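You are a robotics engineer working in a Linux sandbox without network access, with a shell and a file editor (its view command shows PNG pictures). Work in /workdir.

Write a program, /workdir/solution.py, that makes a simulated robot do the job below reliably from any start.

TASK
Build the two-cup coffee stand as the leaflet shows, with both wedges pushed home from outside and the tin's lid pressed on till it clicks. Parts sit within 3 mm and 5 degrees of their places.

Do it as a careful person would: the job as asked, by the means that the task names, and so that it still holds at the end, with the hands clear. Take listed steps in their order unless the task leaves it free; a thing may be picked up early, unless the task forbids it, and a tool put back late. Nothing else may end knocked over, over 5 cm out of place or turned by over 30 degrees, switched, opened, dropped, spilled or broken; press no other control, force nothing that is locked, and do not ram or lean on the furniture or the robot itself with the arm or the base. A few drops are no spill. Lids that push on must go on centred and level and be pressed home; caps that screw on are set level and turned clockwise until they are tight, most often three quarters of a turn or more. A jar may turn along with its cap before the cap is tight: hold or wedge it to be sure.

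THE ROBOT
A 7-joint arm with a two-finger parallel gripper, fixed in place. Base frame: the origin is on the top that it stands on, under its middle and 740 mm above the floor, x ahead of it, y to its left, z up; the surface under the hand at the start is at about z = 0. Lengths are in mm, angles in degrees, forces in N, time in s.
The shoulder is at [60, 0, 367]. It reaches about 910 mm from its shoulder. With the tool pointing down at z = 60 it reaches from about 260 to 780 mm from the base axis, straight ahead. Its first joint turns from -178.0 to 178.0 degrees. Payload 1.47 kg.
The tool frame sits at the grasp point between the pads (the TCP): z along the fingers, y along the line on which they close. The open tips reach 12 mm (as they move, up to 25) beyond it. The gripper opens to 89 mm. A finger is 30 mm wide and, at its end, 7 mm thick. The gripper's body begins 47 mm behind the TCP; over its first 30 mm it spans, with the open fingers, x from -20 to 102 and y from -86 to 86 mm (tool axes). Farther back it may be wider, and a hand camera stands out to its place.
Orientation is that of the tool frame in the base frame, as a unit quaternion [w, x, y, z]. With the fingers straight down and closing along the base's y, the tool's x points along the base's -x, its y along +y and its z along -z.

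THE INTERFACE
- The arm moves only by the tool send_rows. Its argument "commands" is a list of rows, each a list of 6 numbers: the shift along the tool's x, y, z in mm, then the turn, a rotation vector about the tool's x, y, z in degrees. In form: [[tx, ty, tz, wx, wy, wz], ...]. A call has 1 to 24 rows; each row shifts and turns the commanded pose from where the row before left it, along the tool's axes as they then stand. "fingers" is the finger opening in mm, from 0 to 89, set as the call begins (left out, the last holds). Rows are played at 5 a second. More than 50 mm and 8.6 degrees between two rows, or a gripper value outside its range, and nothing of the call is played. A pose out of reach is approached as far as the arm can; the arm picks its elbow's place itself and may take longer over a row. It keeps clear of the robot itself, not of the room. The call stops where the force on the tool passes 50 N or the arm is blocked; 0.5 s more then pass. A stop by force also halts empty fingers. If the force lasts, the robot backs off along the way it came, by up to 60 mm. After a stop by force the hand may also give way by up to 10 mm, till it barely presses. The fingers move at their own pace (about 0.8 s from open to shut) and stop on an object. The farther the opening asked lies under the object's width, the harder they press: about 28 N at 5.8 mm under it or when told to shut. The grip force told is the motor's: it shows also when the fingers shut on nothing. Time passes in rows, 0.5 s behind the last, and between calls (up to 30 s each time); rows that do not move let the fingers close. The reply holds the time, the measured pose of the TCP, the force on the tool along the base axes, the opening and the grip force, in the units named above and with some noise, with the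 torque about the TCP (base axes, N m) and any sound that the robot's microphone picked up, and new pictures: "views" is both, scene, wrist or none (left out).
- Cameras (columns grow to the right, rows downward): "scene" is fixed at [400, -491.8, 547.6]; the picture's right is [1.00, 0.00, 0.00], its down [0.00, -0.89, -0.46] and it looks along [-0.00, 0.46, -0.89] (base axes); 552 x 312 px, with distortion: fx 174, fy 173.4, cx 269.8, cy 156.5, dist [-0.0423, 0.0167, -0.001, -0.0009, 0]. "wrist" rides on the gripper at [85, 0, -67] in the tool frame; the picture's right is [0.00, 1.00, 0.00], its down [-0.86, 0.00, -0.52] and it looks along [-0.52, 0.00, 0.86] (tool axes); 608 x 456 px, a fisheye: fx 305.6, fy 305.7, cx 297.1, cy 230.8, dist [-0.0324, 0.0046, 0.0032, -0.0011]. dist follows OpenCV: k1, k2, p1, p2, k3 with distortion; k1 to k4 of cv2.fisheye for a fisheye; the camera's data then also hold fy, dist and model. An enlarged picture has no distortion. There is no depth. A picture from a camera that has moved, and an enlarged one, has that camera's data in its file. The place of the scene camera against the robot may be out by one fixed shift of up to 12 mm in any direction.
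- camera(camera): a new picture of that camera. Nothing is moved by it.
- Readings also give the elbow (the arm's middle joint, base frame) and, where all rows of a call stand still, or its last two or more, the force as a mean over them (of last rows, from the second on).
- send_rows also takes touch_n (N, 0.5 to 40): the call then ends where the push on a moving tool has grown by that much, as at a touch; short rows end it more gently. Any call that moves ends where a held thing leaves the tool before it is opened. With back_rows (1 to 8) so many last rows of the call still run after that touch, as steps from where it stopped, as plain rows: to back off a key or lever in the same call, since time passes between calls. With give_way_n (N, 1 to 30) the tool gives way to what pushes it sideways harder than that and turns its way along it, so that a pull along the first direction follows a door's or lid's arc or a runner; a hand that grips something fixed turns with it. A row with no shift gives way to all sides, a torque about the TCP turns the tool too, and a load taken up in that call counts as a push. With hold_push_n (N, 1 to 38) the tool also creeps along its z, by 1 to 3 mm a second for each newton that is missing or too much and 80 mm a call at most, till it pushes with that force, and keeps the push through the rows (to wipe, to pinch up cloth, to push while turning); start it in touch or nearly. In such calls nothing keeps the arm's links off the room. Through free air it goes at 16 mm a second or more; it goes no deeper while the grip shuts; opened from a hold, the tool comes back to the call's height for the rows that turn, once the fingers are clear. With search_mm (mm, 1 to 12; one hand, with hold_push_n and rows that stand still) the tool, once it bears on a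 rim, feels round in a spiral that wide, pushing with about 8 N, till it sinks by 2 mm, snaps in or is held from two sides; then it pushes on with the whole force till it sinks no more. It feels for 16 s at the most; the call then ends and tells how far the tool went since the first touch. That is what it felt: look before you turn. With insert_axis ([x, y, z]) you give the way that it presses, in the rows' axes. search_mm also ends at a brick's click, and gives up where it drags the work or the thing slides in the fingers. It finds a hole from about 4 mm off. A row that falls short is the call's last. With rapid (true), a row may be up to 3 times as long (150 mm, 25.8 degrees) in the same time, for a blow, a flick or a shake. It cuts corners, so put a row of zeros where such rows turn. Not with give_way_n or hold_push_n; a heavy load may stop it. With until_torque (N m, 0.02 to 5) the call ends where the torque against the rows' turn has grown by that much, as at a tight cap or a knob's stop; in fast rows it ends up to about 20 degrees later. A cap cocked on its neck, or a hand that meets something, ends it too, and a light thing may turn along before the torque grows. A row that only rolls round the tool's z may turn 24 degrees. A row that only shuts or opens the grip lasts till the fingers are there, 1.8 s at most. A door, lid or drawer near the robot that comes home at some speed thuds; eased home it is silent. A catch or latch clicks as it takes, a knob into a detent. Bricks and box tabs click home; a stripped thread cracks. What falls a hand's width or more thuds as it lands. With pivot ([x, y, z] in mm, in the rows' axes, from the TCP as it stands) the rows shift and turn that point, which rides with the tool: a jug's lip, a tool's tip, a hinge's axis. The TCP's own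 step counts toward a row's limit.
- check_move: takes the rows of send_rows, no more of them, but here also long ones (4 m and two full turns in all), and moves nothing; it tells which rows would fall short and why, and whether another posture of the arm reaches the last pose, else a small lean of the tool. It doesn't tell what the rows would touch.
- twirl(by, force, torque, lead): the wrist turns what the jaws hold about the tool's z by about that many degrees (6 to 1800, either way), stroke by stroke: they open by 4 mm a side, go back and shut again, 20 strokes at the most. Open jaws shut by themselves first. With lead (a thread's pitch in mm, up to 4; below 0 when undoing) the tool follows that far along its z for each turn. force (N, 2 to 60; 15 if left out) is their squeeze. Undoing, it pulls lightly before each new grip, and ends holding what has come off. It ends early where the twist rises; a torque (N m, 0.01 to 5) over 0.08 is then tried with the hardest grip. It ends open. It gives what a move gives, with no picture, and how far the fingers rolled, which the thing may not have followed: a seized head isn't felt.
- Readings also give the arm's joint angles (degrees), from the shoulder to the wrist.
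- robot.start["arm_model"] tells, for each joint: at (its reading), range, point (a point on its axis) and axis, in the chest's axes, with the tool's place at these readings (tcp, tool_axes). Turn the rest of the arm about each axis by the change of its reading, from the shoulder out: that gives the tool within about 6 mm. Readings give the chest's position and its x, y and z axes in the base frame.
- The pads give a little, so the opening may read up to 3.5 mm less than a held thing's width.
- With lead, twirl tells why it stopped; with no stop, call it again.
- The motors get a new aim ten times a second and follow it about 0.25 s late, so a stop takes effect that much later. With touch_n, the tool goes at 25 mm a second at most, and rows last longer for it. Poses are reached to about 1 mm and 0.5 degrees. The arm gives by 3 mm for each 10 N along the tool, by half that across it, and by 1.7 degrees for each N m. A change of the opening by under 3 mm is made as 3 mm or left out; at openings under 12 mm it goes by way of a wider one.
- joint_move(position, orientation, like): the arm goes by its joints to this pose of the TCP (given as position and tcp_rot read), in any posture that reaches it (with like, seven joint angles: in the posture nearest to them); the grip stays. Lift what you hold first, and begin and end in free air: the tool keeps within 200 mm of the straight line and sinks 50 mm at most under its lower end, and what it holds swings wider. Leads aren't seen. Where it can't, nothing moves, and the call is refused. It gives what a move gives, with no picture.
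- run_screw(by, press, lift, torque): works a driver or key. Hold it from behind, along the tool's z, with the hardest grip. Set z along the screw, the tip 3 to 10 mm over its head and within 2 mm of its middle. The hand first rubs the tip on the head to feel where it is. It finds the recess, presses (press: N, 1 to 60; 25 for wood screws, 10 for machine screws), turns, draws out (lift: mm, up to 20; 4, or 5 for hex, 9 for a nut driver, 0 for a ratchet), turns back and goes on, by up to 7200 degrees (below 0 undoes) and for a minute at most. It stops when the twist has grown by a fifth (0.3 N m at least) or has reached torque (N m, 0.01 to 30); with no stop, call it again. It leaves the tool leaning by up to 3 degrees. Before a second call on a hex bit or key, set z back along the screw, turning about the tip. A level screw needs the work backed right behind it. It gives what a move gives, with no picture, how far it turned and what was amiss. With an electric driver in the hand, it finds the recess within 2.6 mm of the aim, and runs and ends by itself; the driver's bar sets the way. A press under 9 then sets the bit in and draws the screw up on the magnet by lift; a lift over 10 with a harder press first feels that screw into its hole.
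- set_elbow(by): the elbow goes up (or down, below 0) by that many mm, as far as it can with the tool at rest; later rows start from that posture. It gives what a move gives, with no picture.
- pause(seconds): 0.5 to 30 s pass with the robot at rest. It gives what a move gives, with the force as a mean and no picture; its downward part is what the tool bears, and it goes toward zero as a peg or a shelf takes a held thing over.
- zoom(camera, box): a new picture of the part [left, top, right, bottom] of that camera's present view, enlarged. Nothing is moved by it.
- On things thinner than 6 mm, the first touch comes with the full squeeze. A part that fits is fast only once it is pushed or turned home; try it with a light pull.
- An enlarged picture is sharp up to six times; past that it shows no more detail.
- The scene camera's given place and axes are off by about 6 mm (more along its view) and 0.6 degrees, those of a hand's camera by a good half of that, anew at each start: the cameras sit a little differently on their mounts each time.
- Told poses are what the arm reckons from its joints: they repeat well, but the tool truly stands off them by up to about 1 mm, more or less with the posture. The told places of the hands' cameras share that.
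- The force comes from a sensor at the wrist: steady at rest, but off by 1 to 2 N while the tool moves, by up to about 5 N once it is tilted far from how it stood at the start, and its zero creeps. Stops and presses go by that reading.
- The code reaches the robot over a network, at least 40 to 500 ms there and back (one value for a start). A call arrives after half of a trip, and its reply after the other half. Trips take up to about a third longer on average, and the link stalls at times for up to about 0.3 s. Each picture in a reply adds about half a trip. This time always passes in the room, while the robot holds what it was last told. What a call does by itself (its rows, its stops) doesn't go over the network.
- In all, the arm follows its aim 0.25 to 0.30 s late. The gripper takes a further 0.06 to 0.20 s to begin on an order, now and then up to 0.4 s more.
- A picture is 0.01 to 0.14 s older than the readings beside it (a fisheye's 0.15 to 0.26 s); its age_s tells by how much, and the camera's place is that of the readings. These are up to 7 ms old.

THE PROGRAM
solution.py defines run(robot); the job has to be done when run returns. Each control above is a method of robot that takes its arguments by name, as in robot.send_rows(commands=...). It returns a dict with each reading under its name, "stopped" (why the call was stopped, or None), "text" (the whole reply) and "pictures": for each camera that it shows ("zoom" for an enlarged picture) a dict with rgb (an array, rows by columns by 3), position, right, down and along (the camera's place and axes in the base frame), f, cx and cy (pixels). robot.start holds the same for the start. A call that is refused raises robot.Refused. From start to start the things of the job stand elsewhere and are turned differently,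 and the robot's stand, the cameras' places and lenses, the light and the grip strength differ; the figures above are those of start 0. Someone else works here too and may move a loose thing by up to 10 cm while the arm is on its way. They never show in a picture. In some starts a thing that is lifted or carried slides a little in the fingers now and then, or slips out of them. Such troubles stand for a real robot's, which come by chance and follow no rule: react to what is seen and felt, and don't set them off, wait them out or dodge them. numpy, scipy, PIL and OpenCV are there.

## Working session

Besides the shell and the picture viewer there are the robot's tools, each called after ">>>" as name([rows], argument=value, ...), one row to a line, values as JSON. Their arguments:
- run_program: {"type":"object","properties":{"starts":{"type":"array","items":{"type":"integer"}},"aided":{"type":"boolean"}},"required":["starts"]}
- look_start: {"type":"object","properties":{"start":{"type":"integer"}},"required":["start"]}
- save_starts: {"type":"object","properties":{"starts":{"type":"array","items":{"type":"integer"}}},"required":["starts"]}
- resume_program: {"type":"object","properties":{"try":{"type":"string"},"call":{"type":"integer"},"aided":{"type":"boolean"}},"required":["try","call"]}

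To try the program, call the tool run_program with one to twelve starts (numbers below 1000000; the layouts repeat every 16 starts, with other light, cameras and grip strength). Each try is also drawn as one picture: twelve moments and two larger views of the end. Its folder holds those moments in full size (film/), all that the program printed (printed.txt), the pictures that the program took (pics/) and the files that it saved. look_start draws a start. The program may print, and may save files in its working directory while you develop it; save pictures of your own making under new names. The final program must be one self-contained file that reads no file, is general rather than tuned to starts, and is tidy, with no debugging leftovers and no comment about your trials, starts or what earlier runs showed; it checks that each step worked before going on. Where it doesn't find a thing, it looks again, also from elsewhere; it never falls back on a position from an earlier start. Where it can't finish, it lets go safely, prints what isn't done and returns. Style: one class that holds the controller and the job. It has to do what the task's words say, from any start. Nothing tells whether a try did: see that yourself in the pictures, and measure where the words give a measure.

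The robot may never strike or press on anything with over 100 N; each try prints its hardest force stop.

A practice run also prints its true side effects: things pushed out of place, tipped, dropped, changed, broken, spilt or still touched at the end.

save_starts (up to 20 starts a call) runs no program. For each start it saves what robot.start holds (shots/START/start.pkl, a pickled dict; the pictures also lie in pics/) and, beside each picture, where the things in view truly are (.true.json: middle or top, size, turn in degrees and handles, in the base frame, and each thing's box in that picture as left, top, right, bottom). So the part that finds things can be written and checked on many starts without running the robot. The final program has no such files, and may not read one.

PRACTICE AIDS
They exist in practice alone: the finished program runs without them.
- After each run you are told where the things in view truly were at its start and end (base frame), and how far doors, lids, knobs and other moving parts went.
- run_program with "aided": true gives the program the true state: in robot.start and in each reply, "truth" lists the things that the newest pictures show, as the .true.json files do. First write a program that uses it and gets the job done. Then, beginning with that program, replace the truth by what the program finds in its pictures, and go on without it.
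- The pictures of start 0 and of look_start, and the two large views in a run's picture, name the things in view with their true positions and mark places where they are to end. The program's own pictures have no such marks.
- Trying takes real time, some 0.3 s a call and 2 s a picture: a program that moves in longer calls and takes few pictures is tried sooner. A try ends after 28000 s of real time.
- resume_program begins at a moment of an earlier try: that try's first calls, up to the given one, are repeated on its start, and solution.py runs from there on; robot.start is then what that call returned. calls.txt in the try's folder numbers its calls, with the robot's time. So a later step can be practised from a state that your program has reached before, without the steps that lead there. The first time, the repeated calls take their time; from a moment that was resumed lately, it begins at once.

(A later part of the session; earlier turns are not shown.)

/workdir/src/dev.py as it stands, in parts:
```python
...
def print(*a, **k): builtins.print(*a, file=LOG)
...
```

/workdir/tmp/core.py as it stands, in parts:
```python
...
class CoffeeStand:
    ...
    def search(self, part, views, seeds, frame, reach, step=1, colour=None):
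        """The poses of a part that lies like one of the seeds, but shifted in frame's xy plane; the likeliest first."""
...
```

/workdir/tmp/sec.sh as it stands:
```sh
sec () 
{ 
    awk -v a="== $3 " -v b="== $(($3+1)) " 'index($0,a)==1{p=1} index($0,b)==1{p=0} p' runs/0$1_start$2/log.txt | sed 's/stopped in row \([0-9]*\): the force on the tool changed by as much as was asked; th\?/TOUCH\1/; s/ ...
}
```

View /workdir/tmp/a.png

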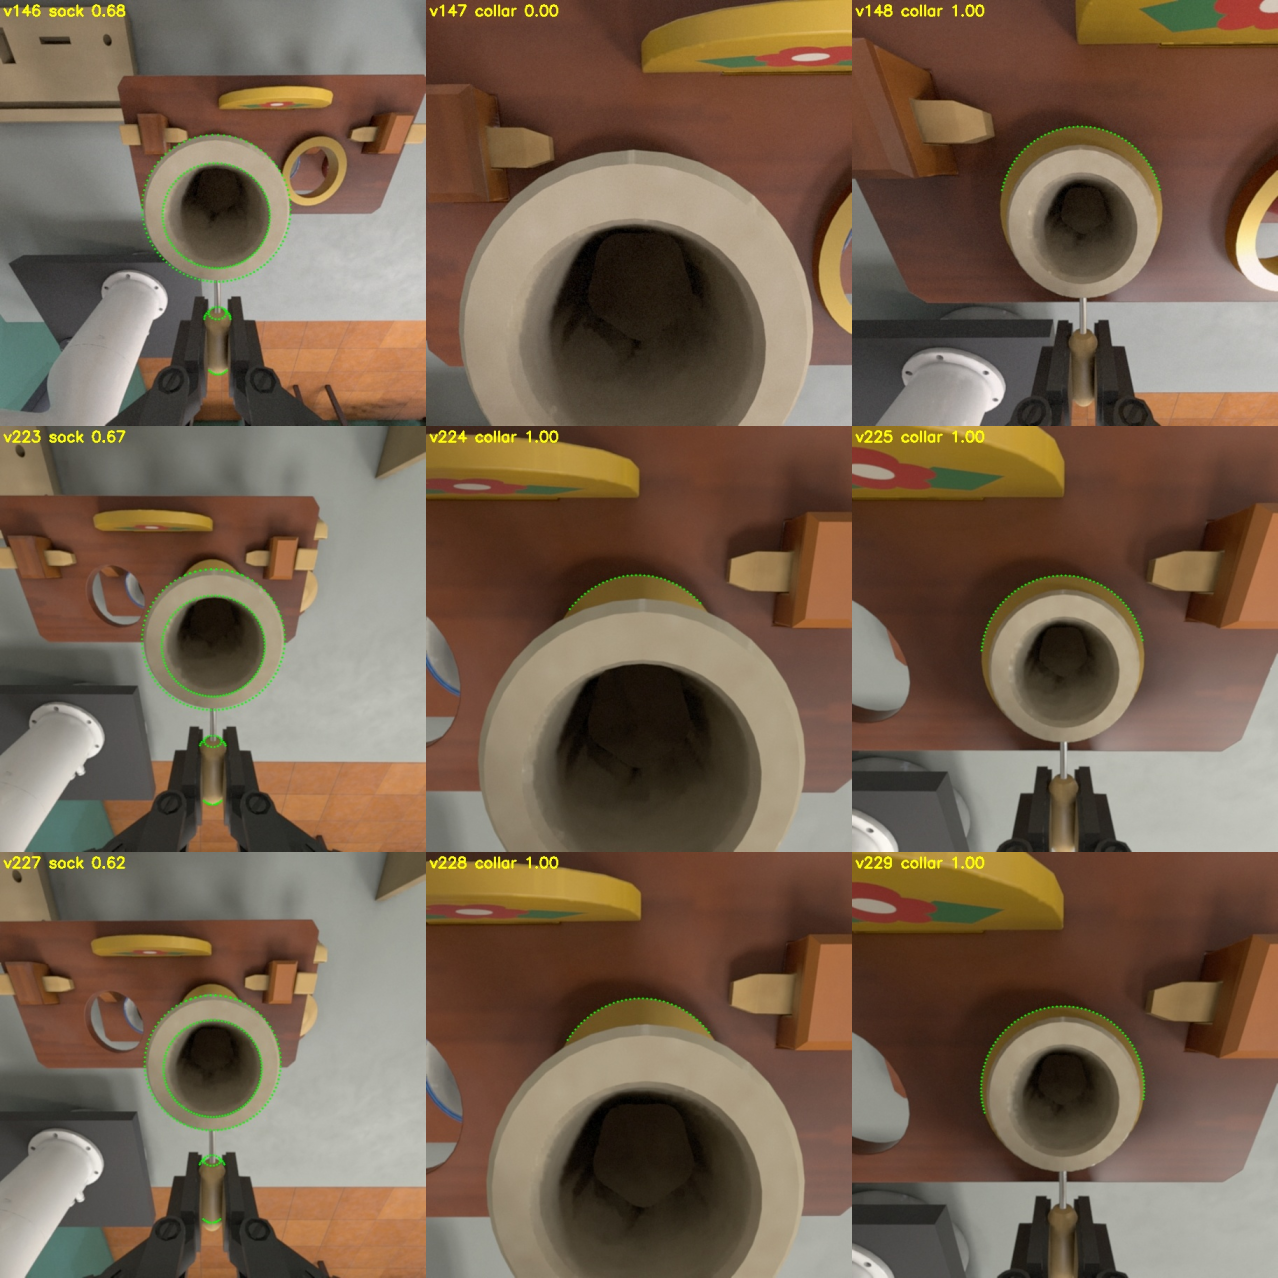

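```bash
cd /workdir; cat src/c_class.py
```

```text
class CoffeeStand:
    """The controller and the job."""

    def __init__(self, robot):
        self.robot = robot
        model = robot.start["arm_model"]
        chest = np.array(robot.start["chest position"], float)
        self.arm = Record(axes=unit(np.array(model["axis"], float)), points=np.array(model["point"]) + chest,
                          at=np.array(model["at"]), limits=np.array(model["range"]),
                          tool=rotated(Rotation.from_matrix(np.array(model["tool_axes"]).T), model["tcp"] + chest))
        self.sounds = []
        self.note(robot.start)
        self.aim = self.tool
        self.fisheye = robot.start["pictures"]["wrist"]
        self.mount = inv(self.tool) @ camera_pose(self.fisheye)
        self.calibrated = False
        self.camera_error = np.zeros(6)
        self.surroundings = [self.thing("robot", pose())]
        self.things = []
        self.base = None
        self.clutter = 260
        self.held = None
        self.no_way = []

    @staticmethod
    def thing(kind, T):
        """A thing at the pose T. Its place is told from the base; its seat is where it was put in, so many times."""
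        return Record(kind=kind, shape=SHAPES[kind], T=T, place=None, seat=None, tries=0)

    # ------------------------------------------------------------ the arm's reach

    def forward(self, joints):
        """The tool's pose at these joint angles, and a point on each joint's axis and its direction."""
        T, points, axes = np.eye(4), [], []
        turns = Rotation.from_rotvec(self.arm.axes * (joints - self.arm.at)[:, None], degrees=True).as_matrix()
        for axis, point, turn in zip(self.arm.axes, self.arm.points, turns):
            points.append(apply(T, point))
            axes.append(T[:3, :3] @ axis)
            link = np.eye(4)
            link[:3, :3], link[:3, 3] = turn, point - turn @ point
            T = T @ link
        return T @ self.arm.tool, np.array(points), np.array(axes)

    def posture(self, T):
        """Joint angles for a pose, with the elbow up and room left at every joint; None where there are none."""
        low, high = self.arm.limits.T
        wrist = apply(T, [0, 0, -247]) - SHOULDER
        bearing = np.degrees(np.arctan2(wrist[1], wrist[0]))
        joints = np.array([bearing, 0, 0, 125, 0, 45, wrap(bearing + 90 - yaw_of(T @ pose(yaw=90)) + 180)])
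        joints = np.clip(joints, low + 10, high - 10)
        for _ in range(40):
            tool, points, axes = self.forward(joints)
            error = np.r_[T[:3, 3] - tool[:3, 3], 3.5 * untwist(T @ inv(tool))[3:]]
            jacobian = np.radians(np.vstack([np.cross(axes, tool[:3, 3] - points).T, 200 * axes.T]))
            wish = np.array([*joints[:2], 0, *joints[3:6], np.clip(joints[6], low[6] + 25, high[6] - 25)])
            weight = np.where(wish != joints, 0.01, 0)
            step = np.linalg.solve(jacobian.T @ jacobian + np.diag(weight + 0.004),
                                   jacobian.T @ error + weight * (wish - joints))
            joints = np.clip(joints + step * min(1, 20 / np.abs(step).max()), low, high)
            if np.abs(step).max() < 0.2:
                break
        roomy = (np.minimum(joints - low, high - joints) > [10, 10, 10, 6, 60, 10, 12]).all()
        unfolded = norm((points[5] - SHOULDER)[:2]) > 145 and joints[3] > 44
        return joints if roomy and unfolded and norm(error) < 2 else None

    def within_reach(self, T):
        """The pose, moved to or from the shoulder as far as the arm needs, and turned a little if need be.

        It keeps the elbow from leaning back towards the robot's post, and stays off points the arm found no way to.
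        """
        outward = unit((T[:3, 3] - SHOULDER) * [1, 1, 0])
        if norm((T[:3, 3] - SHOULDER)[:2]) > 450:
            outward = -outward
        for turn in (0, 15, -15):
            for way in range(0, 200, 30 if turn else 15):
                near = shifted(turned(T, pose(*T[:3, 3]), turn), way * outward)
                joints = self.posture(near)
                if (joints is not None and (joints[1] > -35 or not -92 < joints[0] < -20)
                        and all(norm(near[:3, 3] - point) > 25 for point in self.no_way)):
                    return near
        return None

    def room(self, shape, T, others, enough=25):
        """The least gap between a shape and the other things."""
        for other in self.surroundings + others:
            enough = gap(shape, T, other.shape, other.T, enough)
        return enough

    def others(self, part):
        return [thing for thing in self.things if thing is not part]

    # ------------------------------------------------------------ moves

    def note(self, reply):
        w, x, y, z = reply["tcp_rot"]
        self.tool = rotated(Rotation.from_quat([x, y, z, w]), reply["position"])
        self.width = reply["gripper_width"]
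        self.reply = reply
        self.sounds.append(reply.get("heard"))

    def send(self, rows, **options):
        self.note(self.robot.send_rows(commands=rows, **options))
        self.carry_along()

    def carry_along(self):
        """Keeps the held part's pose up to date, and notices when it has left the fingers."""
        if self.held:
            self.held.part.T = self.tool @ self.held.T
            if self.width < self.held.width - max(2.5, 0.3 * self.held.width):
                part = self.held.part
                part.T, self.held, self.aim = self.held.origin, None, self.tool
                raise RuntimeError(f"the {part.kind} slipped out of the fingers")

    def move(self, goal, touch=None, pace=40):
        """Moves straight to the goal, with touch only till the push has grown by so much. True if it got there."""
        start, rows = self.aim, rows_along(self.aim, goal, pace) + [[0.0] * 6]
        for first in range(0, len(rows), 24):
            self.send(rows[first:first + 24], **({"touch_n": touch} if touch else {}))
            if self.reply["stopped"] or norm(self.tool[:3, 3] - goal[:3, 3]) > 6 and first + 24 >= len(rows):
                way = goal[:3, 3] - start[:3, 3]
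                self.aim = between(start, goal, np.clip((self.tool - start)[:3, 3] @ way / (way @ way + 1e-9), 0, 1))
                if norm((self.aim - self.tool)[:3, 3]) > 3:
                    self.aim = self.tool
                return False
        self.aim = goal
        return True

    def go(self, goal, touch=None, pace=40):
        """A move through what should be free air."""
        start = self.aim
        if goal is None:
            raise RuntimeError("a pose is out of reach")
        if not self.move(goal, touch, pace):
            reason = self.reply["stopped"] or "out of reach"
            self.move(between(self.aim, start, min(1, 15 / (norm((start - self.aim)[:3, 3]) + 1e-9))))
            raise RuntimeError(f"a move ended early: {reason}")

    def feasible(self, rows):
        return "fall short" not in self.robot.check_move(commands=rows)["text"]

    def fingers(self, opening):
        self.send([[0.0] * 6] * 2, fingers=float(np.clip(opening, 0, 89)))

    def hang(self, T):
        """How far the hand and what it holds reach below the TCP."""
        points = hand_shape(20).corners
        if self.held:
            points = np.vstack([points, apply(self.held.T, self.held.part.shape.corners)])
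        return T[2, 3] - apply(T, points)[:, 2].min()

    def travel(self, goal):
        """Goes to a pose in free air, over everything that stands near the way."""
        if goal is None:
            raise RuntimeError("a pose is out of reach")
        start, way, height = self.aim[:2, 3], (goal - self.aim)[:2, 3], self.clutter
        for thing in self.others(self.held and self.held.part):
            middle = apply(thing.T, thing.shape.middle)[:2]
            nearest = start + way * np.clip((middle - start) @ way / (way @ way + 1e-9), 0, 1)
            if norm(middle - nearest) < 170 + thing.shape.radius:
                height = max(height, highest(thing.shape, thing.T))
        height += 35 + max(self.hang(self.aim), self.hang(goal))
        up, over = (self.within_reach(raised(T, max(0, height - T[2, 3]))) for T in (self.aim, goal))
        if up is not None and up[2, 3] > self.aim[2, 3] + 1:
            self.go(up)
        self.swing(over)
        if norm(over - goal) > 0.01:
            self.go(goal)

    def swing(self, goal, tries=2):
        """Goes by the joints; where the arm finds no way, in two halves."""
        joints = None if goal is None else self.posture(goal)
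        if joints is None:
            raise RuntimeError("a pose is out of reach")
        x, y, z, w = Rotation.from_matrix(goal[:3, :3]).as_quat()
        try:
            self.note(self.robot.joint_move(position=goal[:3, 3].tolist(), orientation=[w, x, y, z],
                                            like=joints.tolist()))
        except self.robot.Refused as refusal:
            if norm((goal - self.aim)[:3, 3]) < 250 and self.feasible(rows_along(self.aim, goal, 150)):
                self.go(goal, pace=30)
                return
            if not tries:
                self.no_way.append(goal[:3, 3])
                raise RuntimeError(f"the arm finds no way: {refusal}") from None
            half = self.forward((joints + self.reply["joint angles"]) / 2)[0]
            half = self.within_reach(raised(half, max(0, min(goal[2, 3], self.aim[2, 3]) - half[2, 3])))
            if half is not None:
                self.swing(half, tries - 1)
            self.swing(goal, tries - 1)
            return
        self.aim = self.tool if self.reply["stopped"] else goal
        self.carry_along()
        if self.reply["stopped"]:
            raise RuntimeError(f"a move ended early: {self.reply['stopped']}")

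    # ------------------------------------------------------------ looking

    def snap(self, centre=None, radius=None):
        """A picture of the wrist camera: the whole, or enlarged to show so much round a point."""
        if centre is None:
            picture = self.robot.camera(camera="wrist")["pictures"]["wrist"]
        else:
            camera = self.tool @ self.mount @ twist(self.camera_error)
            height, width = self.fisheye["rgb"].shape[:2]
            half = np.clip(self.fisheye["f"] * np.arctan(radius / norm(centre - camera[:3, 3])), 30, 200)
            u, v = np.clip(project(self.fisheye, camera, centre), half, [width - 1 - half, height - 1 - half])
            corners = [int(u - half), int(v - half), int(u + half), int(v + half)]
            picture = self.robot.zoom(camera="wrist", box=corners)["pictures"]["zoom"]
        told = camera_pose(picture)
        return Record(lens=picture, rgb=picture["rgb"], log=np.log(picture["rgb"].astype(np.float32) + 25), told=told,
                      camera=told @ twist(self.camera_error), width=self.width, colours=None,
                      tool=told @ inv(self.mount) if self.calibrated else self.tool)

    def close_up(self, part, margin=8):
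        return self.snap(apply(part.T, part.shape.middle), part.shape.radius + margin)

    def viewpoint(self, point, yaw, lean, distance):
        """The tool's pose that shows a point from so far, a little over the picture's middle."""
        T = pointing_down(yaw, lean)
        sight = (T @ self.mount)[:3, :3] @ [0, -0.17, 0.985]
        return shifted(T, point - distance * sight - apply(T, self.mount[:3, 3]))

    def lookout(self, point, side=0):
        """The tool's pose that has the camera high over a point, with side more to one side; None if out of reach."""
        offset = point - SHOULDER
        bearing, reach = np.degrees(np.arctan2(offset[1], offset[0])), norm(offset[:2])
        lean = np.interp(reach, [150, 450, 800], [10, -15, -40]) if not side else np.interp(reach, [500, 800], [0, -20])
        goal = self.viewpoint(point, bearing + 180 + side, lean, 330)
        for height in (260, 300, 340):
            T = self.within_reach(raised(goal, max(0, height + self.hang(goal) - goal[2, 3])))
            if T is not None and self.room(hand_shape(89), T, [], 15) >= 15:
                return T
        return None

    def views_of(self, point, radius):
        """Enlarged pictures of what lies round a point, from two sides that show it."""
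        def screened(goal):
            eye = apply(goal, self.mount[:3, 3])
            near = point + 20 * unit(eye - point)
            return any(hidden(apply(inv(thing.T), [near]), apply(inv(thing.T), eye), planes, 0)[0]
                       for thing in self.surroundings + self.things for planes in thing.shape.planes)

        views, goals = [], [self.lookout(point, side) for side in (40, -40, 100, -100, 0, 150, -150)]
        for goal in sorted((goal for goal in goals if goal is not None), key=screened)[:2]:
            self.travel(goal)
            views.append(self.snap(point, radius))
        return views

    def blockers(self, part, view):
        hand = hand_shape(round(view.width + (2 if self.held else 0)), False)
        return [(hand, view.tool, 1.5)] + [(other.shape, other.T, 0.7) for other in self.others(part)]

    def fit(self, part, T, views, frame, spread, doubts=(1.5, 1, 0.7, 0.5, 0.35, 0.3), finger_views=()):
        """Moves a pose till the part's edges lie on those of the views; gives it and how well they then match.

        The pose changes in the axes of frame, in each of its six ways by about spread at most.
        With views of the open fingers, the camera's place on the hand is fitted too.
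        """
        start, change, error, calibrate = T, np.zeros(6), self.camera_error.copy(), bool(finger_views)
        stiffness = 1 / np.maximum(np.r_[spread, np.array([8, 8, 8, 1, 1, 1]) * calibrate], 1e-4) ** 2
        for turn, doubt in enumerate(doubts):
            if turn % 3 == 0:
                outlines = [(view, 1, *outline(part.shape, T, view, self.blockers(part, view))) for view in views]
                outlines += [(view, 0, *outline(FINGERTIPS, view.tool, view, [])) for view in finger_views]
            slopes, offsets, strengths, weights = [], [], [], []
            for view, moves, points, across, along in outlines:
                if len(points) < 25:
                    continue
                at = T if moves else view.tool
                points, across, along = apply(at, points), across @ at[:3, :3].T, along @ at[:3, :3].T
                offset, strength = edge_offsets(view, points, across, along, doubt)
                slopes.append(np.hstack([moves * levers(points, across, frame), -levers(points, across, view.camera)]))
                offsets.append(offset)
                strengths.append(strength)
                weights.append(np.full(len(points), (400 if moves else 1200) / len(points)))
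            if not slopes:
                return start, 0.0
            slopes, offsets, strengths, weights = map(np.concatenate, (slopes, offsets, strengths, weights))
            weights *= strengths / (strengths + 0.1) * np.exp(-0.5 * (offsets / doubt) ** 2)
            step = np.zeros(12)
            for _ in range(4):
                trust = weights / (1 + ((offsets - slopes @ step) / (0.5 * doubt)) ** 2)
                step = np.linalg.solve(slopes.T @ (slopes * trust[:, None]) + np.diag(stiffness),
                                       slopes.T @ (trust * offsets) - stiffness * np.r_[change, error * calibrate])
            change += step[:6]
            T = frame @ twist(change) @ inv(frame) @ start
            if calibrate:
                self.camera_error = error = error + step[6:]
                for view in [*views, *finger_views]:
                    view.camera = view.told @ twist(error)
        matched = np.clip(strengths / 0.045 - 1, 0, 1) * (np.abs(offsets - slopes @ step) < 0.4)
        return T, evenly(slopes[:, [0, 1, 5]]) @ matched

    def search(self, part, views, seeds, frame, reach, step=1, colour=None):
        """The poses of a part that lies like one of the seeds, but shifted in frame's xy plane; the likeliest first."""
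        steps, middle, found = np.arange(-reach, reach + 0.1, step), apply(seeds[0], part.shape.middle), []
        shifts = grid(steps, steps, 0)[:, :2]
        sights = [(view, self.blockers(part, view) if step < 2 else [],
                   *edge_maps(view, norm(middle - view.camera[:3, 3]) / view.lens["f"] / step, colour))
                  for view in views]
        for T in seeds:
            scores = np.mean([edge_scores(part.shape, T, *sight, frame, shifts) for sight in sights], axis=0)
            scores -= 0.03 * norm(shifts, axis=1) / reach
            for rank in range(2):
                best = scores.argmax()
                found.append((scores[best] - 0.03 * rank, shifted(T, frame[:3, :2] @ shifts[best])))
                scores[norm(shifts - shifts[best], axis=1) < 2.5 * step] = -1
        return [T for _, T in sorted(found, key=lambda pair: -pair[0])]

    def measure(self, part, view, reach=0, turns=(0,), spread=(3, 3, 0, 0, 0, 3), frame=None, least=0.42):
        """Updates a part's pose from a view, searching so far round it. False if its edges are not there."""
        frame = pose(*apply(part.T, part.shape.middle)) if frame is None else frame
        seeds = [turned(part.T, frame, turn) for turn in turns]
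        starts = self.search(part, [view], seeds, frame, reach)[:3 + len(seeds)] if reach else []
        fits = [self.fit(part, T, [view], frame, spread) for T in [part.T] + starts]
        T, score = max(fits, key=lambda fit: fit[1] + 0.02 * (fit is fits[0]))
        self.last_fit = Record(T=T, share=score)
        if score < least:
            return False
        part.T = T
        return True

    def calibrate(self):
        """Finds how the camera truly sits on the hand, from views of the fingers and of the base all round."""
        base, views, finger_views = self.base, [], []
        offset = base.T[:3, 3] - SHOULDER
        bearing = np.degrees(np.arctan2(offset[1], offset[0]))
        for side, lean, distance in ((-125, -20, 330), (-50, 0, 350), (15, 20, 380), (115, -15, 340)):
            goal = self.within_reach(self.viewpoint(base.T[:3, 3], bearing + 180 + side, lean, distance))
            if goal is None:
                continue
            self.travel(goal)
            self.fingers(89)
            views += [self.snap(apply(base.T, [0, y, 0]), 112) for y in (-80, 80)]
            finger_views.append(self.snap())
        self.mount = twist(np.mean([untwist(inv(view.tool) @ view.told) for view in finger_views]
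                                   + [untwist(self.mount)], axis=0))
        for view in finger_views:
            view.tool = view.told @ inv(self.mount)
        best = Record(share=0, T=base.T, error=np.zeros(6))
        for start in (pose(), pose(), pose(4, 4), pose(-4, -4), pose(4, -4), pose(-4, 4)):
            T, share = self.fit(base, best.T @ start, views, best.T, (20, 20, 0.2, 0, 0, 5),
                                (5, 5, 4, 3, 3, 2, 2, 1.5, 1, 1, 0.7, 0.5, 0.4, 0.3, 0.3), finger_views)
            if share > best.share + 0.01:
                best = Record(share=share, T=pose(*T[:2, 3], BASE_TOP, yaw_of(T)), error=self.camera_error)
            if best.share > 0.7 and start[0, 3]:
                break
        self.last_fit = best
        self.calibrated = best.share > 0.45
        base.T, self.camera_error = best.T, best.error * self.calibrated
        return self.calibrated

    # ------------------------------------------------------------ finding

    def scan(self, points, side=0):
        """Whole pictures from over these points of the table."""
        views = []
        self.fingers(89)
        for point in points:
            goal = self.lookout(np.r_[point, 0], side)
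            if goal is not None:
                self.travel(goal)
                views.append(self.snap())
                views[-1].colours = colour_maps(views[-1].rgb)
        return views

    def confirm(self, part):
        """Looks from above whether a part is about where it is thought to be, and measures it."""
        if not self.calibrated:
            return self.calibrate()
        goal = self.lookout(apply(part.T, part.shape.middle))
        if goal is None:
            return False
        self.travel(goal)
        turns = np.array(TURNS.get(part.kind, (0, 1.5, -1.5)))
        turns = np.r_[turns, turns + 180] if part.kind == "wedge" else turns
        view = self.close_up(part, 22)
        if not self.measure(part, view, 12, turns, least=0.25 if part.kind in RACKS else 0.42):
            return False
        part.T = settled(part.kind, part.T, [view])
        return True

    def discover(self, kind, views):
        """Finds a standing thing by its colours, in the views or else in new ones, and confirms it by its edges."""
        part = self.thing(kind, pose())
        self.base = self.base or part
        for side in (None, 0, 60, -60):
            views = views if side is None else self.scan(SCAN, side)
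            for view in views:
                view.camera = view.told @ twist(self.camera_error)
            for part.T in likely_poses(kind, views, self.things):
                if self.confirm(part):
                    return part
        raise RuntimeError(f"the {kind} is nowhere to be seen")

    def survey(self):
        """Finds the base, the two racks with what they hold, and the loose parts."""
        views = self.scan(SCAN)
        self.things.append(self.discover("base", views))
        for name, held in RACKS.items():
            rack = self.discover(name, views)
            self.things += [self.thing(kind, rack.T @ place) for kind, place in held]
        self.surroundings.append(self.thing("leaflet and wall", self.things[1].T))
        self.clutter = 120
        for kind in LOOSE:
            self.things.append(self.discover(kind, views))
        self.map_table()

    def map_table(self):
        """Notes where there is known to be table: among all the things, and among the small loose ones."""
        small = [ring(40, 0, *thing.T[:2, 3], 8) for thing in self.things if thing.kind in LOOSE[1:]]
        every = small + [apply(thing.T, thing.shape.corners) for thing in self.things]
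        self.table, self.field = (np.insert(ConvexHull(np.vstack(points)[:, :2]).equations, 2, 0, 1)
                                  for points in (every, small))

    def judge(self, part, start, views, tilt):
        """Fits a pose, free to tilt by about so much, to the views; gives how well it shows in each, and the pose."""
        frame, scores = pose(*apply(start, part.shape.middle)), []
        spread, doubts = (3, 3, 0.7 * tilt, tilt, tilt, 4), (2, 2, 1.5, 1.5, 1, 1, 0.7, 0.5, 0.35)
        T = self.fit(part, settled(part.kind, start, views), views, frame, spread, doubts)[0]
        for view in views:
            shown = len(outline(part.shape, T, view, self.blockers(part, view))[0])
            whole = len(outline(part.shape, T, view, [])[0])
            score = self.fit(part, T, [view], frame, (0.7, 0.7, 0, 0, 0, 0), (0.7, 0.5, 0.35, 0.3))[1]
            scores.append(score * min(1, 0.4 + shown / (whole + 1)))
        centres = [apply(other.T, other.shape.centre) for other in self.others(part)]
        taken = norm(centres - apply(T, part.shape.centre), axis=1).min() < 10
        possible = not taken and lowest(part.shape, T) > -5 and (part.kind != "board" or tilt_of(T) < 90)
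        return possible * (min(scores) + np.mean(scores)) / 2, T

    def any_attitude(self, part, views, point, reach):
        """The likeliest poses of a part that lies or leans anyhow near a point, by a search from coarse to fine."""
        def varied(T):
            middle = pose(*apply(T, shape.middle))
            nudge = twist(step * np.r_[0, 0, 1.2, [80 / shape.radius] * 3] * chance.normal(size=6))
            T = middle @ nudge @ inv(middle) @ T
            if step > 2 and chance.random() < 0.4:
                spin, flip = chance.uniform(0, 360), 180 * (chance.random() < 0.3)
                T = T @ pose(*shape.middle, spin, flip) @ pose(*-shape.middle)
            return raised(T, max(0, -2 - lowest(shape, T)))

        shape, chance = part.shape, np.random.default_rng(0)
        seeds = [grounded(shape, rotated(turn)) for turn in Rotation.random(4000, chance)]
        seeds = sorted(seeds, key=lambda T: apply(T, shape.centre)[2] * chance.uniform(0.3, 1))[:1500]
        seeds = [shifted(T, point + [0, 0, chance.uniform(0, 20)]) for T in seeds]
        rounds = ((10, 100), (7, 80), (5, 60), (4, 40), (3, 25), (2, 12), (1.5, 10))
        for step, keep in rounds[0 if shape.radius > 80 else 2:]:
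            best = []
            for T in self.search(part, views, seeds, pose(), reach, step, COLOURS[part.kind]):
                if len(best) < keep and all(np.abs(apply(T - other, shape.corners)).max() > 2 * step for other in best):
                    best.append(T)
            seeds, reach = best + [varied(T) for T in best for _ in range(18)], 2 * step
        return best

    def make_out(self, part, point, seeds, reach, anyhow=False):
        """The pose of a part that lies near a point like one of the seeds, or else anyhow, and how well it shows."""
        views, fits = self.views_of(point, part.shape.radius + reach + 25 * anyhow + 5), [(0, None)]
        if len(views) == 2:
            fits += [self.judge(part, T, views, 1) for T in self.search(part, views, seeds, pose(), reach)[:10]]
            if anyhow and max(score for score, _ in fits) < 0.72:
                floor = np.r_[point[:2], lowest(part.shape, seeds[0])]
                starts = self.any_attitude(part, views, floor, reach + max(20, part.shape.radius / 2))
                fits += [(score - 0.04, T) for score, T in (self.judge(part, T, views, 4) for T in starts)]
        self.last_fit = Record(views=views, fits=fits)
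        return max(fits, key=lambda fit: fit[0])

    def find_again(self, part, near, stood=True):
        """Finds a part that has fallen or been moved near a point: where it stood, in its seat, or lying anyhow.

        A doubtful match counts only once pictures from other sides have shown no better one.
        """
        for T in [part.T] * stood + ([] if part.place is None else [self.base.T @ part.place]):
            middle = apply(T, part.shape.middle)
            if norm((middle - near)[:2]) < 60 + part.shape.radius / 2:
                on_its_flange = [T @ pose(z=33, pitch=180)] * (part.kind == "collar")
                score, T = self.make_out(part, middle, [T] + on_its_flange, 8)
                if score > 0.5:
                    part.T = T
                    return
        yaws = np.linspace(0, 360, int(1.5 * part.shape.radius), endpoint=False)
        others, here, best = self.others(part), [near[:2]], (0, None)
        for points, side, enough in ((here, 0, 0.68), (here, 70, 0.6), (here, -70, 0.55),
                                     (SCAN, 0, 0.5), (SCAN, 60, 0.5), (SCAN, -60, 0.5)):
            places = patches(part.kind, self.scan(points, side), others)
            places = [place for place in places if not any(contains(thing, place) for thing in self.surroundings)]
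            places = sorted(places, key=lambda place: norm((place - near)[:2]))[:4]
            if side == 70:
                places.append(np.r_[near[:2], level_under(near, others)])
            for place in places:
                seeds = [pose(*place, yaw) @ rest for rest in rests(part.kind)
                         for yaw in (yaws[:1] if part.kind in ROUND and abs(rest[2, 2]) > 0.99 else yaws)]
                found = self.make_out(part, apply(seeds[0], part.shape.middle), seeds, 22, anyhow=True)
                best = max(best, found, key=lambda fit: fit[0])
                if best[0] > 0.68:
                    break
            if best[0] > enough:
                part.T = best[1]
                return
        raise RuntimeError(f"the {part.kind} is nowhere to be seen")
```

```bash
cd /workdir; python - <<'E'
import glob,re,collections
import numpy as np
S=collections.defaultdict(list)
for f in sorted(glob.glob('runs/0[4-7]*/log.txt')):
    L=open(f).read().split('\n')
    for i,l in enumerate(L):
        if l.startswith(' SEATED'):
            k=l.split()[1]
            m=re.search(r'v\d+ (\w+) ok ([\d.]+).*TRUE\[([^\]]*)\].* t(\d+)/(\d+)',L[i-1])
            if m: S[k].append((float(m[2]),round(float(np.linalg.norm([float(x) for x in m[3].split()])),1),int(m[4]),f[5:-8]))
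for k,v in S.items():
    v.sort(); print(k,len(v),v[:6], 'median',v[len(v)//2][0], 'big errs',[x for x in v if x[1]>4][:6])
E
grep -n -A28 "^def settled" src/*.py | cut -d- -f3- | cut -c1-150; grep -n -A12 "^def rests" src/*.py | cut -d- -f3-; grep -n -A22 "^def patches" src/*.py | cut -d- -f3-; cat src/dev_run.py | tail -70
```

```text
src/b2_colour.py:145:def settled(kind, T, views):
    """A pose with what the outline of a tin or cup leaves open told by its colour, in views from above.

    The mouth is the end that shows the grey inside, and a standing cup is turned to where its handle clearly shows.
    """
    def handle_shows(turn):
        return 0.15 * (turn == 0) + sum(weight * tint_at(view, colour, apply(T @ pose(yaw=turn), points))
                                        for view in views for colour, weight, points in LOOKS["cup"]) / len(views)

    if kind not in ("tin", "cup"):
        return T
    votes, height = 0, highest(SHAPES[kind], pose())
    for view, (z, side) in product(views, ((0, -1), (height, 1))):
        end = apply(T, ring(8, z))
        facing = side * unit(view.camera[:3, 3] - end.mean(0)) @ T[:3, 2]
        votes += max(0, facing - 0.05) * side * (tint_at(view, COLOURS[kind], end) - 0.5)
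    if votes > 0:
        T = T @ pose(z=height, roll=180)
    return T @ pose(yaw=max(range(0, 360, 3), key=handle_shows)) if kind == "cup" and tilt_of(T) < 20 else T


def level_under(point, things):
    """The height of the table, or of the flat thing, that lies under a point."""
    tops = [(highest(thing.shape, thing.T), thing) for thing in things if thing.kind in FLAT]
    return max([0] + [top for top, thing in tops if top < point[2] + 1 and contains(thing, [*point[:2], top - 2])])


def patches(kind, views, known):
    """Where whole pictures show a patch of a kind's colour that is no known thing, on the table or on a flat thing."""
src/a_geometry.py:526:def rests(kind):
    """The attitudes in which a kind can lie on a level surface."""
    if kind == "board":
        return [pose()]
    shape, found = SHAPES[kind], []
    hull = ConvexHull(shape.corners).equations
    heights = -(hull[:, :3] @ shape.centre + hull[:, 3])
    for height, down in sorted(zip(heights, hull[:, :3]), key=lambda pair: pair[0]):
        foot = shape.centre + height * down
        if kind in ROUND:
            down = np.array([norm(down[:2]), 0, down[2]])
        if depth_outside(foot[None], hull)[0] < 0.2 and all(down @ other < 0.93 for other in found):
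            found.append(down)
src/b2_colour.py:172:def patches(kind, views, known):
    """Where whole pictures show a patch of a kind's colour that is no known thing, on the table or on a flat thing."""
    shape, found = SHAPES[kind], []
    height = min(apply(rest, shape.middle)[2] for rest in rests(kind))
    for level in [0] + [highest(thing.shape, thing.T) for thing in known if thing.kind in FLAT]:
        higher = [thing for thing in known if highest(thing.shape, thing.T) > level + 1]
        masks = [cv2.erode(open_pixels(view, higher), np.ones((5, 5))) for view in views]
        layer = np.uint8(colour_layer(views, masks, COLOURS[kind], level + height) > 0.4)
        layer = cv2.morphologyEx(layer, cv2.MORPH_OPEN, np.ones((2, 2)))
        layer = cv2.morphologyEx(layer, cv2.MORPH_CLOSE, np.ones((5, 5)))
        count, labels = cv2.connectedComponents(layer)
        for label in range(1, count):
            cells = CELLS[labels == label]
            middle, radius = cv2.minEnclosingCircle(cells.astype(np.float32))
            point = np.r_[middle, level]
            sizable = len(cells) * CELL ** 2 > 4 * shape.radius and 0.3 < radius / shape.radius < 1.6
            if sizable and level_under(point, known) == level:
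                found.append(point)
    return found

    def lift(self, part):
        super().lift(part)
        if part.kind in PERTURB: self.held.T = self.held.T @ pose(*PERTURB.pop(part.kind))
        if part.kind in DROPS and (self.held.grip.spin is not None):
            share, height = DROPS.pop(part.kind)
            seat = self.base.T @ part.place
            if share:
                goal = self.aim.copy(); goal[:2, 3] += share * (seat - part.T)[:2, 3]
                top = max([120] + [highest(t.shape, t.T) for t in self.others(part) if norm(apply(t.T, t.shape.middle)[:2] - goal[:2, 3]) < t.shape.radius + 110])
                goal[2, 3] = top + height + self.hang(goal)
                self.travel(self.within_reach(goal))
            else:
                self.go(raised(self.aim, height - 30))
            print("TEST DROP", part.kind, round(share, 2), six(part.T))
            self.note(self.robot.send_rows(commands=[[0.0] * 6] * 2, fingers=float(min(89, self.width + 12))))
            self.note(self.robot.send_rows(commands=[[0.0] * 6] * 6))
            self.fingers(0)

    def build(self):
        global DROPS
        if RESUME:
            vars(self).update(pickle.loads(STATE))
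            for t in self.things + self.surroundings: t.shape = SHAPES[t.kind]
        else:
            self.survey(); self.next = 0
            for t in self.things[1:]: print("  thing", t.kind, np.r_[apply(t.T, t.shape.middle), yaw_of(t.T)].round(1))
        if isinstance(DROPS, list):
            rng = np.random.default_rng(int(abs(self.camera_error[0]) * 1e5) + SEED)
            DROPS = {str(rng.choice(k.split("|"))): (rng.uniform(0.1, 0.6) * (rng.random() < 0.6), rng.uniform(5, 40)) for k in DROPS}; print("DROPS", DROPS)
        todo = [(k, p) for k, p in STEPS[:2]] + [("clear", None)] + STEPS[2:] + [("review", None)]
        while self.next < min(len(todo), STOP):
            kind, place = todo[self.next]
            self.fingers(self.width)
            self.checkpoint(f"{self.next} {kind}")
            if kind == "clear": self.clear_wedges()
            elif kind == "review": self.review("scoop", "lid", "crest", "sock")
            else:
                if kind in ("tin", "board"): self.review("cup")
                try: self.install(kind, place)
                except RuntimeError as e:
                    print("GAVE UP", kind, e); builtins.print("gave up", kind, str(e)[:60])
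                    if kind not in ("scoop", "crest", "sock", "lid", "rail", "cup", "wedge", "collar"): self.withdraw(); raise
                    self.withdraw()
                    for t in self.things:
                        if t.place is place: t.kind_failed = True
            self.next += 1
        self.withdraw()
        self.checkpoint("end")


def run(robot):
    global RESUME, STATE
    if RESUME:
        RESUME, STATE = STATES[min(STATES, key=lambda t: abs(t - robot.start["t"]))]
    spy = Spy(robot)
    if RESUME:
        spy.start = dict(robot.start, pictures={"wrist": dict(LENS, rgb=np.zeros((456, 608, 3), np.uint8))})
    d = Dev(spy)
    try: d.build()
    except Exception as e:
        print(traceback.format_exc()); builtins.print("FAILED at", getattr(d, "next", None), spy.n, repr(e)[:150])
```

```bash
cd /workdir; python - <<'E'
import glob,re,collections
import numpy as np
S=collections.defaultdict(list); C=[]
for f in sorted(glob.glob('runs/0[4-7]*/log.txt')):
    L=open(f).read().split('\n'); step=-1
    for i,l in enumerate(L):
        if l.startswith('== '): step=l.split()[1]
        if 'SEATED' in l:
            k=l.split()[1]
            m=re.search(r'v\d+ (\w+) ok ([\d.]+).*TRUE\[([^\]]*)\].* t(\d+)/(\d+)',L[i-1])
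            if m: S[k].append((float(m[2]),round(float(np.linalg.norm([float(x) for x in m[3].split()])),1),int(m[4]),f[5:-8]))
        m=re.search(r'v\d+ collar (?:ok|MISS) ([\d.]+).*TRUE\[([^\]]*)\].* t(\d+)/(\d+)',l)
        if m and (step==-1 or L[i-1].startswith('== 17') or L[i-1].startswith('== 18')):
            C.append((float(m[1]),round(float(np.linalg.norm([float(x) for x in m[2].split()])),1),int(m[3]),step,f[5:-8]))
for k,v in S.items():
    v.sort(); print(k,len(v),v[:5], 'median',v[len(v)//2][0], 'big errs',[x for x in v if x[1]>4][:6])
C.sort(); print(len(C),C[:22])
E
```

```text
dish 62 [(0.94, 0.5, 0, '051_start53'), (0.95, 0.4, 0, '045_start37'), (0.95, 0.7, 0, '077_start95'), (0.96, 0.2, 0, '050_start29'), (0.96, 0.3, 0, '077_start92')] median 0.97 big errs []
cup 59 [(0.8, 0.7, 0, '074_start53'), (0.8, 1.0, 0, '073_start88'), (0.8, 1.2, 0, '077_start88'), (0.82, 1.8, 0, '075_start53'), (0.83, 1.4, 0, '051_start53')] median 0.87 big errs [(0.96, 18.8, 0, '050_start29')]
scoop 42 [(0.55, 2.4, 5, '051_start50'), (0.76, 1.9, 5, '045_start37'), (0.79, 2.5, 2, '077_start93'), (0.81, 2.9, 3, '077_start88'), (0.81, 3.0, 4, '051_start48')] median 0.86 big errs []
upright 48 [(0.6, 2.7, 0, '051_start53'), (0.67, 1.3, 0, '077_start95'), (0.67, 1.7, 0, '074_start88'), (0.67, 2.6, 0, '075_start53'), (0.69, 3.0, 0, '076_start88')] median 0.86 big errs []
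rail 23 [(0.44, 11.5, 5, '074_start88'), (0.66, 1.6, 0, '077_start88'), (0.71, 2.1, 0, '075_start53'), (0.71, 6.5, 0, '074_start53'), (0.73, 1.8, 0, '077_start90')] median 0.86 big errs [(0.44, 11.5, 5, '074_start88'), (0.71, 6.5, 0, '074_start53'), (0.87, 8.1, 0, '048_start22')]
board 20 [(0.71, 1.7, 0, '051_start48'), (0.74, 1.4, 0, '077_start73'), (0.74, 1.6, 0, '050_start40'), (0.75, 1.1, 0, '077_start95'), (0.76, 1.1, 0, '077_start94')] median 0.81 big errs []
wedge 72 [(0.61, 8.3, 3, '050_start40'), (0.62, 7.0, 3, '074_start53'), (0.63, 6.2, 3, '075_start53'), (0.64, 10.3, 3, '077_start93'), (0.68, 4.5, 3, '051_start53')] median 0.96 big errs [(0.61, 8.3, 3, '050_start40'), (0.62, 7.0, 3, '074_start53'), (0.63, 6.2, 3, '075_start53'), (0.64, 10.3, 3, '077_start93'), (0.68, 4.5, 3, '051_start53'), (0.86, 6.2, 3, '074_start88')]
collar 45 [(0.5, 15.5, 180, '077_start94'), (0.69, 12.1, 180, '077_start94'), (0.94, 1.1, 67, '051_start49'), (0.98, 0.5, 0, '077_start95'), (0.98, 0.5, 45, '077_start90')] median 1.0 big errs [(0.5, 15.5, 180, '077_start94'), (0.69, 12.1, 180, '077_start94')]
sock 37 [(0.69, 1.7, 0, '051_start49'), (0.7, 3.7, 0, '051_start51'), (0.75, 1.5, 0, '077_start90'), (0.75, 2.1, 0, '077_start90'), (0.77, 1.5, 0, '075_start53')] median 0.87 big errs []
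crest 16 [(0.86, 1.6, 0, '077_start93'), (0.93, 1.2, 0, '051_start53'), (0.99, 1.6, 0, '077_start90'), (0.99, 1.8, 0, '077_start95'), (0.99, 2.2, 0, '077_start73')] median 1.0 big errs []Traceback (most recent call last):
  File "<stdin>", line 17, in <module>
TypeError: '<' not supported between instances of 'str' and 'int'
```

```bash
cd /workdir; python - <<'E'
import glob,re,collections
import numpy as np
C=[]
for f in sorted(glob.glob('runs/0[3-7]*/log.txt')):
    L=open(f).read().split('\n'); step='s'
    for i,l in enumerate(L):
        if l.startswith('== '): step=l.split()[1]
        m=re.search(r'v\d+ collar (?:ok|MISS) ([\d.]+)',l)
        if m and (step=='s' or L[i-1].startswith('== 17') or L[i-1].startswith('== 18')):
            C.append((float(m[1]),step,f[5:-8]))
C.sort(); print(len(C),C[:22])
E
grep -h "make_out.*collar" runs/0[4-7]*/log.txt | sed 's/  */ /g' | awk '/TRUE/' | sed 's/.*-> //' | sed 's/\[[^]]*\] TRUE/TRUE/' | sort | awk '$1>0.4' | cut -c1-70; sed -n 1,40p src/dev_run.py | grep -n "def " ; grep -n "def " src/dev_run.py
```

```text
223 [(0.24, '17', '077_start95'), (0.34, '18', '077_start90'), (0.36, '18', '068_start75'), (0.42, '17', '077_start94'), (0.82, '18', '068_start85'), (0.82, '18', '077_start94'), (0.86, 's', '032_start21'), (0.86, 's', '073_start88'), (0.9, 's', '074_start53'), (0.9, 's', '075_start53'), (0.91, 's', '032_start17'), (0.91, 's', '038_start1'), (0.91, 's', '039_start32'), (0.91, 's', '039_start33'), (0.91, 's', '045_start37'), (0.91, 's', '051_start53'), (0.91, 's', '074_start88'), (0.92, 's', '051_start48'), (0.93, 's', '035_start16'), (0.93, 's', '045_start16'), (0.93, 's', '059_start1'), (0.93, 's', '061_start1')]
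0.42 TRUE[-2.6 -4.5 8.4] y t42/0 cpu 1
0.88 TRUE[ 0.2 -1.3 0.8] y t180/180 cpu 3
0.89 TRUE[ 0. -0.2 -0.6] y t42/41 cpu 17
0.91 TRUE[0.3 0.5 0.1] y t147/148 cpu 19
0.92 TRUE[-0.5 -0.3 0.2] y t0/0 cpu 3
0.93 TRUE[-0.4 -0. 0. ] y t45/45 cpu 16
0.94 TRUE[ 0.3 -0.2 -0.9] y t67/67 cpu 4
0.94 TRUE[-1.5 0.1 -0.3] y t0/0 cpu 3
0.95 TRUE[ 0.1 0.4 -0.6] y t0/0 cpu 3
0.96 TRUE[ 0.6 0.6 -0.1] y t147/148 cpu 1
0.96 TRUE[-0.7 -0.2 -0. ] y t0/0 cpu 2
0.97 TRUE[-0.9 0.3 0.8] y t0/0 cpu 2
0.97 TRUE[0.3 0.4 0.5] y t0/0 cpu 3
0.98 TRUE[-0.6 -0.4 0.5] y t0/0 cpu 0
1.00 TRUE[ 0.1 -1.4 0.6] y t0/0 cpu 1
1.00 TRUE[-0.3 0. -0.2] y t0/0 cpu 3
2:    def lift(self, part):
20:    def build(self):
2:    def lift(self, part):
20:    def build(self):
52:def run(robot):
```

```bash
cd /workdir; source tmp/sec.sh; f() { awk '/TOUCH/{n++; if (n>2) next} !/TOUCH/{n=0} {print}'; }; sec 77 94 17 14 190 | f; sec 77 94 18 4 190 | f; echo; sec 68 75 16 60 190 | f | tail -9;  sec 68 75 17 100 190 | f | head -30; sec 68 75 18 5 190 | f; echo; sec 68 85 17 22 190 | f
```

```text
== 17 sock: call 783 t 1104.5 cpu 95
 v143 collar ok 0.42 at [ 294.2 -168.5 191.2 149.7 -0.2 0.1] d [ 4.5 -0. -0. -0. -0. -0.1] TRUE[ 0.7 -5.5 8.3] y t42/0
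FIND AGAIN collar [ 294.23 -168.53 191.2 149.69 -0.24 0.13] near [ 298.15 -170.8 201.7 ]
 make_out v[144, 145] collar at [ 294. -169. 202.] 2 -> 0.35 [ 292.6 -174.1 190.8 149.9 -0.1 0.2] TRUE[2.4 0.1 8.7] y t42/0 cpu 1
 make_out v[146, 147] collar at [ 298. -170. 202.] 2 -> 0.42 [ 297.5 -169.5 191.1 -0.4 0.1 -0. ] TRUE[-2.6 -4.5 8.4] y t42/0 cpu 1
 make_out v[149, 150] collar at [ 295. -166. 214.] 49 -> 0.89 [ 291.5 -179.8 202.8 -27.8 1.9 -41.3] TRUE[ 0. -0.2 -0.6] y t42/41 cpu 17
FOUND [ 291.53 -179.81 202.75 -27.81 1.89 -41.3 ]
 v151 collar ok 0.98 at [ 291.4 -180. 203.1 -27.8 1.9 -41.4] d [-0. -0.4 0.1 -0.1 -0. -0. ] TRUE[ 0.1 -0. -0.9] y t42/41
 SEATED collar [ 1.1 12.2 12.5 1.9 63.3 -165.3] nominal [-6.16 -9.62 11.77] []
 grip collar #455 lean 0 yaw -129 spin None room 4.5
 v152 collar ok 0.99 at [ 293. -179.3 203.1 -26.9 1.9 -41.4] d [ 1. 1. 0.9 -0. -0.6 0.7] TRUE[-1.3 -0.8 -0.9] y t42/41
 v153 collar ok 1.00 at [ 292.1 -178.8 203.1 -26.9 1.9 -41.4] d [-1. 0.1 0. 0. 0. -0. ] TRUE[-0.4 -1.3 -0.9] y t42/41
 spot [ 160. -400. 0. -23.21 0. 0. ] 0.2
 v154 held collar 1.00 1.00 at [ 126. -445. 65.1 -23.3 -0. -0.1] d [-0.4 -0.3 -0.2 -0. -0. 0. ] TRUE[-0. -0.1 -1.6] y t1/0
== 18 sock: call 946 t 1343.7 cpu 127
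 v176 collar ok 0.82 at [ 298.7 -261.4 190.4 119.9 -0.6 0.4] d [-0.9 0.2 0. 0. 0. 0. ] TRUE[-0.9 0.5 12.1] y t180/1
 grip sock #1 lean -12 yaw -180 spin 0 room 6.9
 v177 sock ok 0.93 at [ 460.9 -628.6 110. -0.1 -0. 0. ] d [ 0.7 -0.4 0. 0. -0. -0.1] TRUE[-1.4 0.6 0. ] y0 t0/0

 v136 collar ok 1.00 at [ 159.6 -699.4 0. 1.6 -0. 0. ] d [ 0.3 -0.3 0. 0. 0. 0. ]
 v137 held collar 0.92 0.92 at [ 297.2 -259.9 248.3 -0.2 0. 0.3] d [ 0.1 -0.6 -0.2 0. 0. 0.2]
 v138 board ok 0.99 at [ 311.9 -216.6 188.4 0. 0. 0.3] d [-0.8 0.4 -0. 0. -0. -0. ]
 #761 t1148.1 {'touch_n': 4} p[297.3, -261.9, 223.5] F[-0.7, 0.5, 0.6] w60.0/27.8 TOUCH7 
 before press [ 0.53 -0.78 5.78 -0.1 -0.08 0. ]
 #762 t1150.0 {'touch_n': 10} p[297.7, -262.0, 223.4] F[-0.6, 0.4, -0.4] w60.0/28.1 TOUCH6 
 after press [ 1. -0.96 5.69 -0.1 -0.22 -0.18]
 v139 collar ok 0.99 at [ 296. -262. 190.5 0. -0.2 0.3] d [-0.5 -0.4 0.3 -0. -0.2 0. ]
 SEATED collar [-0.5 -0.4 0.3 -0. -0.2 0. ] nominal [-1.44 -1.52 -0.83] []
== 17 sock: call 769 t 1158.8 cpu 91
 v140 collar ok 1.00 at [ 297.2 -172. 190.9 30.1 -0.2 0.2] d [ 0.1 0.3 -0. 0. 0. 0.1]
 grip sock #0 lean 0 yaw 180 spin 0 room 11.0
 v141 sock ok 0.92 at [ 459.6 -543.3 110. 0. 0. 0. ] d [ 1.1 -0.2 0. 0. -0. 0. ]
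 v142 sock ok 0.85 at [ 460. -543.3 110. -0.1 0. 0. ] d [ 0.4 -0. -0. -0. 0. -0.1]
 v143 held sock 0.74 0.74 at [ 297.8 -170.3 349.2 -0.2 -0.1 0.2] d [ 0.2 -0.3 -0.1 0. 0.1 -0.1]
 v144 collar ok 1.00 at [ 298.5 -171.5 190.9 30. -0.2 0.2] d [ 1.4 0. -0. 0. 0. 0. ]
 before press [-0.64 0.42 0.08 -0.13 -0.06 0.12]
 #797 t1205.8 {'touch_n': 4} p[237.2, -170.7, 225.4] F[-0.9, 0.5, -0.5] w11.3/27.7 TOUCH4 
 after press [-0.34 0.02 -1.22 -0.13 -0.06 0.12]
 v145 sock ok 0.75 at [ 297.7 -171.5 211.8 -0.3 -0.2 -0.1] d [-0.3 -0.5 -0.1 -0.1 -0.2 -0.2]
 SEATED sock [-0.3 -0.5 -0.1 -0.1 -0.2 -0.2] nominal [ 0.16 -1.1 -0.53] []
== 18 sock: call 804 t 1215.1 cpu 94
 v146 collar MISS 0.36 at [ 282.8 -273.8 190.5 -0.3 -0.2 0.3] d [-13.2 -11.9 0.1 -0. -0. -0.3]
FIND AGAIN collar [ 295.99 -261.96 190.47 0.03 -0.19 0.29] near [ 295.96 -262.02 200.96]
 make_out v[147, 148] collar at [ 296. -262. 201.] 1 -> 0.24 [ 290.3 -270.6 190.5 -0. -0.1 0.3] cpu 1
 make_out v[149, 150] collar at [ 297. -260. 202.] 1 -> 0.26 [ 292.3 -263.5 191.1 0.1 -0. 0. ] cpu 1

== 17 sock: call 774 t 1128.0 cpu 119
 v142 collar ok 1.00 at [298.2 -68.6 190.7 60. 0.1 0.5] d [ 0.6 1.1 -0. -0. 0. 0.1]
 grip sock #2 lean 12 yaw 180 spin 0 room 10.4
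 v143 sock ok 0.83 at [ 460.5 -441.7 110. -0. -0. 0. ] d [ 0.6 0.2 -0. 0. 0. 0.1]
 v144 sock ok 0.88 at [ 461. -442.1 110. -0.1 -0. 0. ] d [ 0.5 -0.4 0. 0. 0. -0.1]
 v145 held sock 0.79 0.79 at [297. -69.3 349.9 -0.1 -0.2 0. ] d [-0.1 -0. -0.1 0. 0.1 -0. ]
 v146 collar ok 1.00 at [299.3 -69.8 190.7 59.9 0.1 0.5] d [ 0.1 -0.5 0. 0. -0. -0. ]
 #800 t1168.7 {'touch_n': 4} p[238.9, -69.9, 225.4] F[0.6, 1.1, 1.2] w11.2/28.2 TOUCH5 
 #801 t1169.6 {} p[239.3, -69.8, 227.4] F[1.0, 1.0, 0.2] w11.2/27.5 {'heard': 'thud'}
 before press [ 0.22 -0.22 1.11 -0.07 -0.13 -0.11]
 after press [ 0.02 -0.32 -5.09 -0.07 -0.13 -0.11]
 v147 sock ok 0.87 at [298.8 -69.5 211.1 0.4 0.1 0. ] d [ 0.5 0.3 -0.5 0. 0.1 0.4]
 SEATED sock [ 0.5 0.3 -0.5 0. 0.1 0.4] nominal [ 1.61 0.19 -1.16] ['thud']
```

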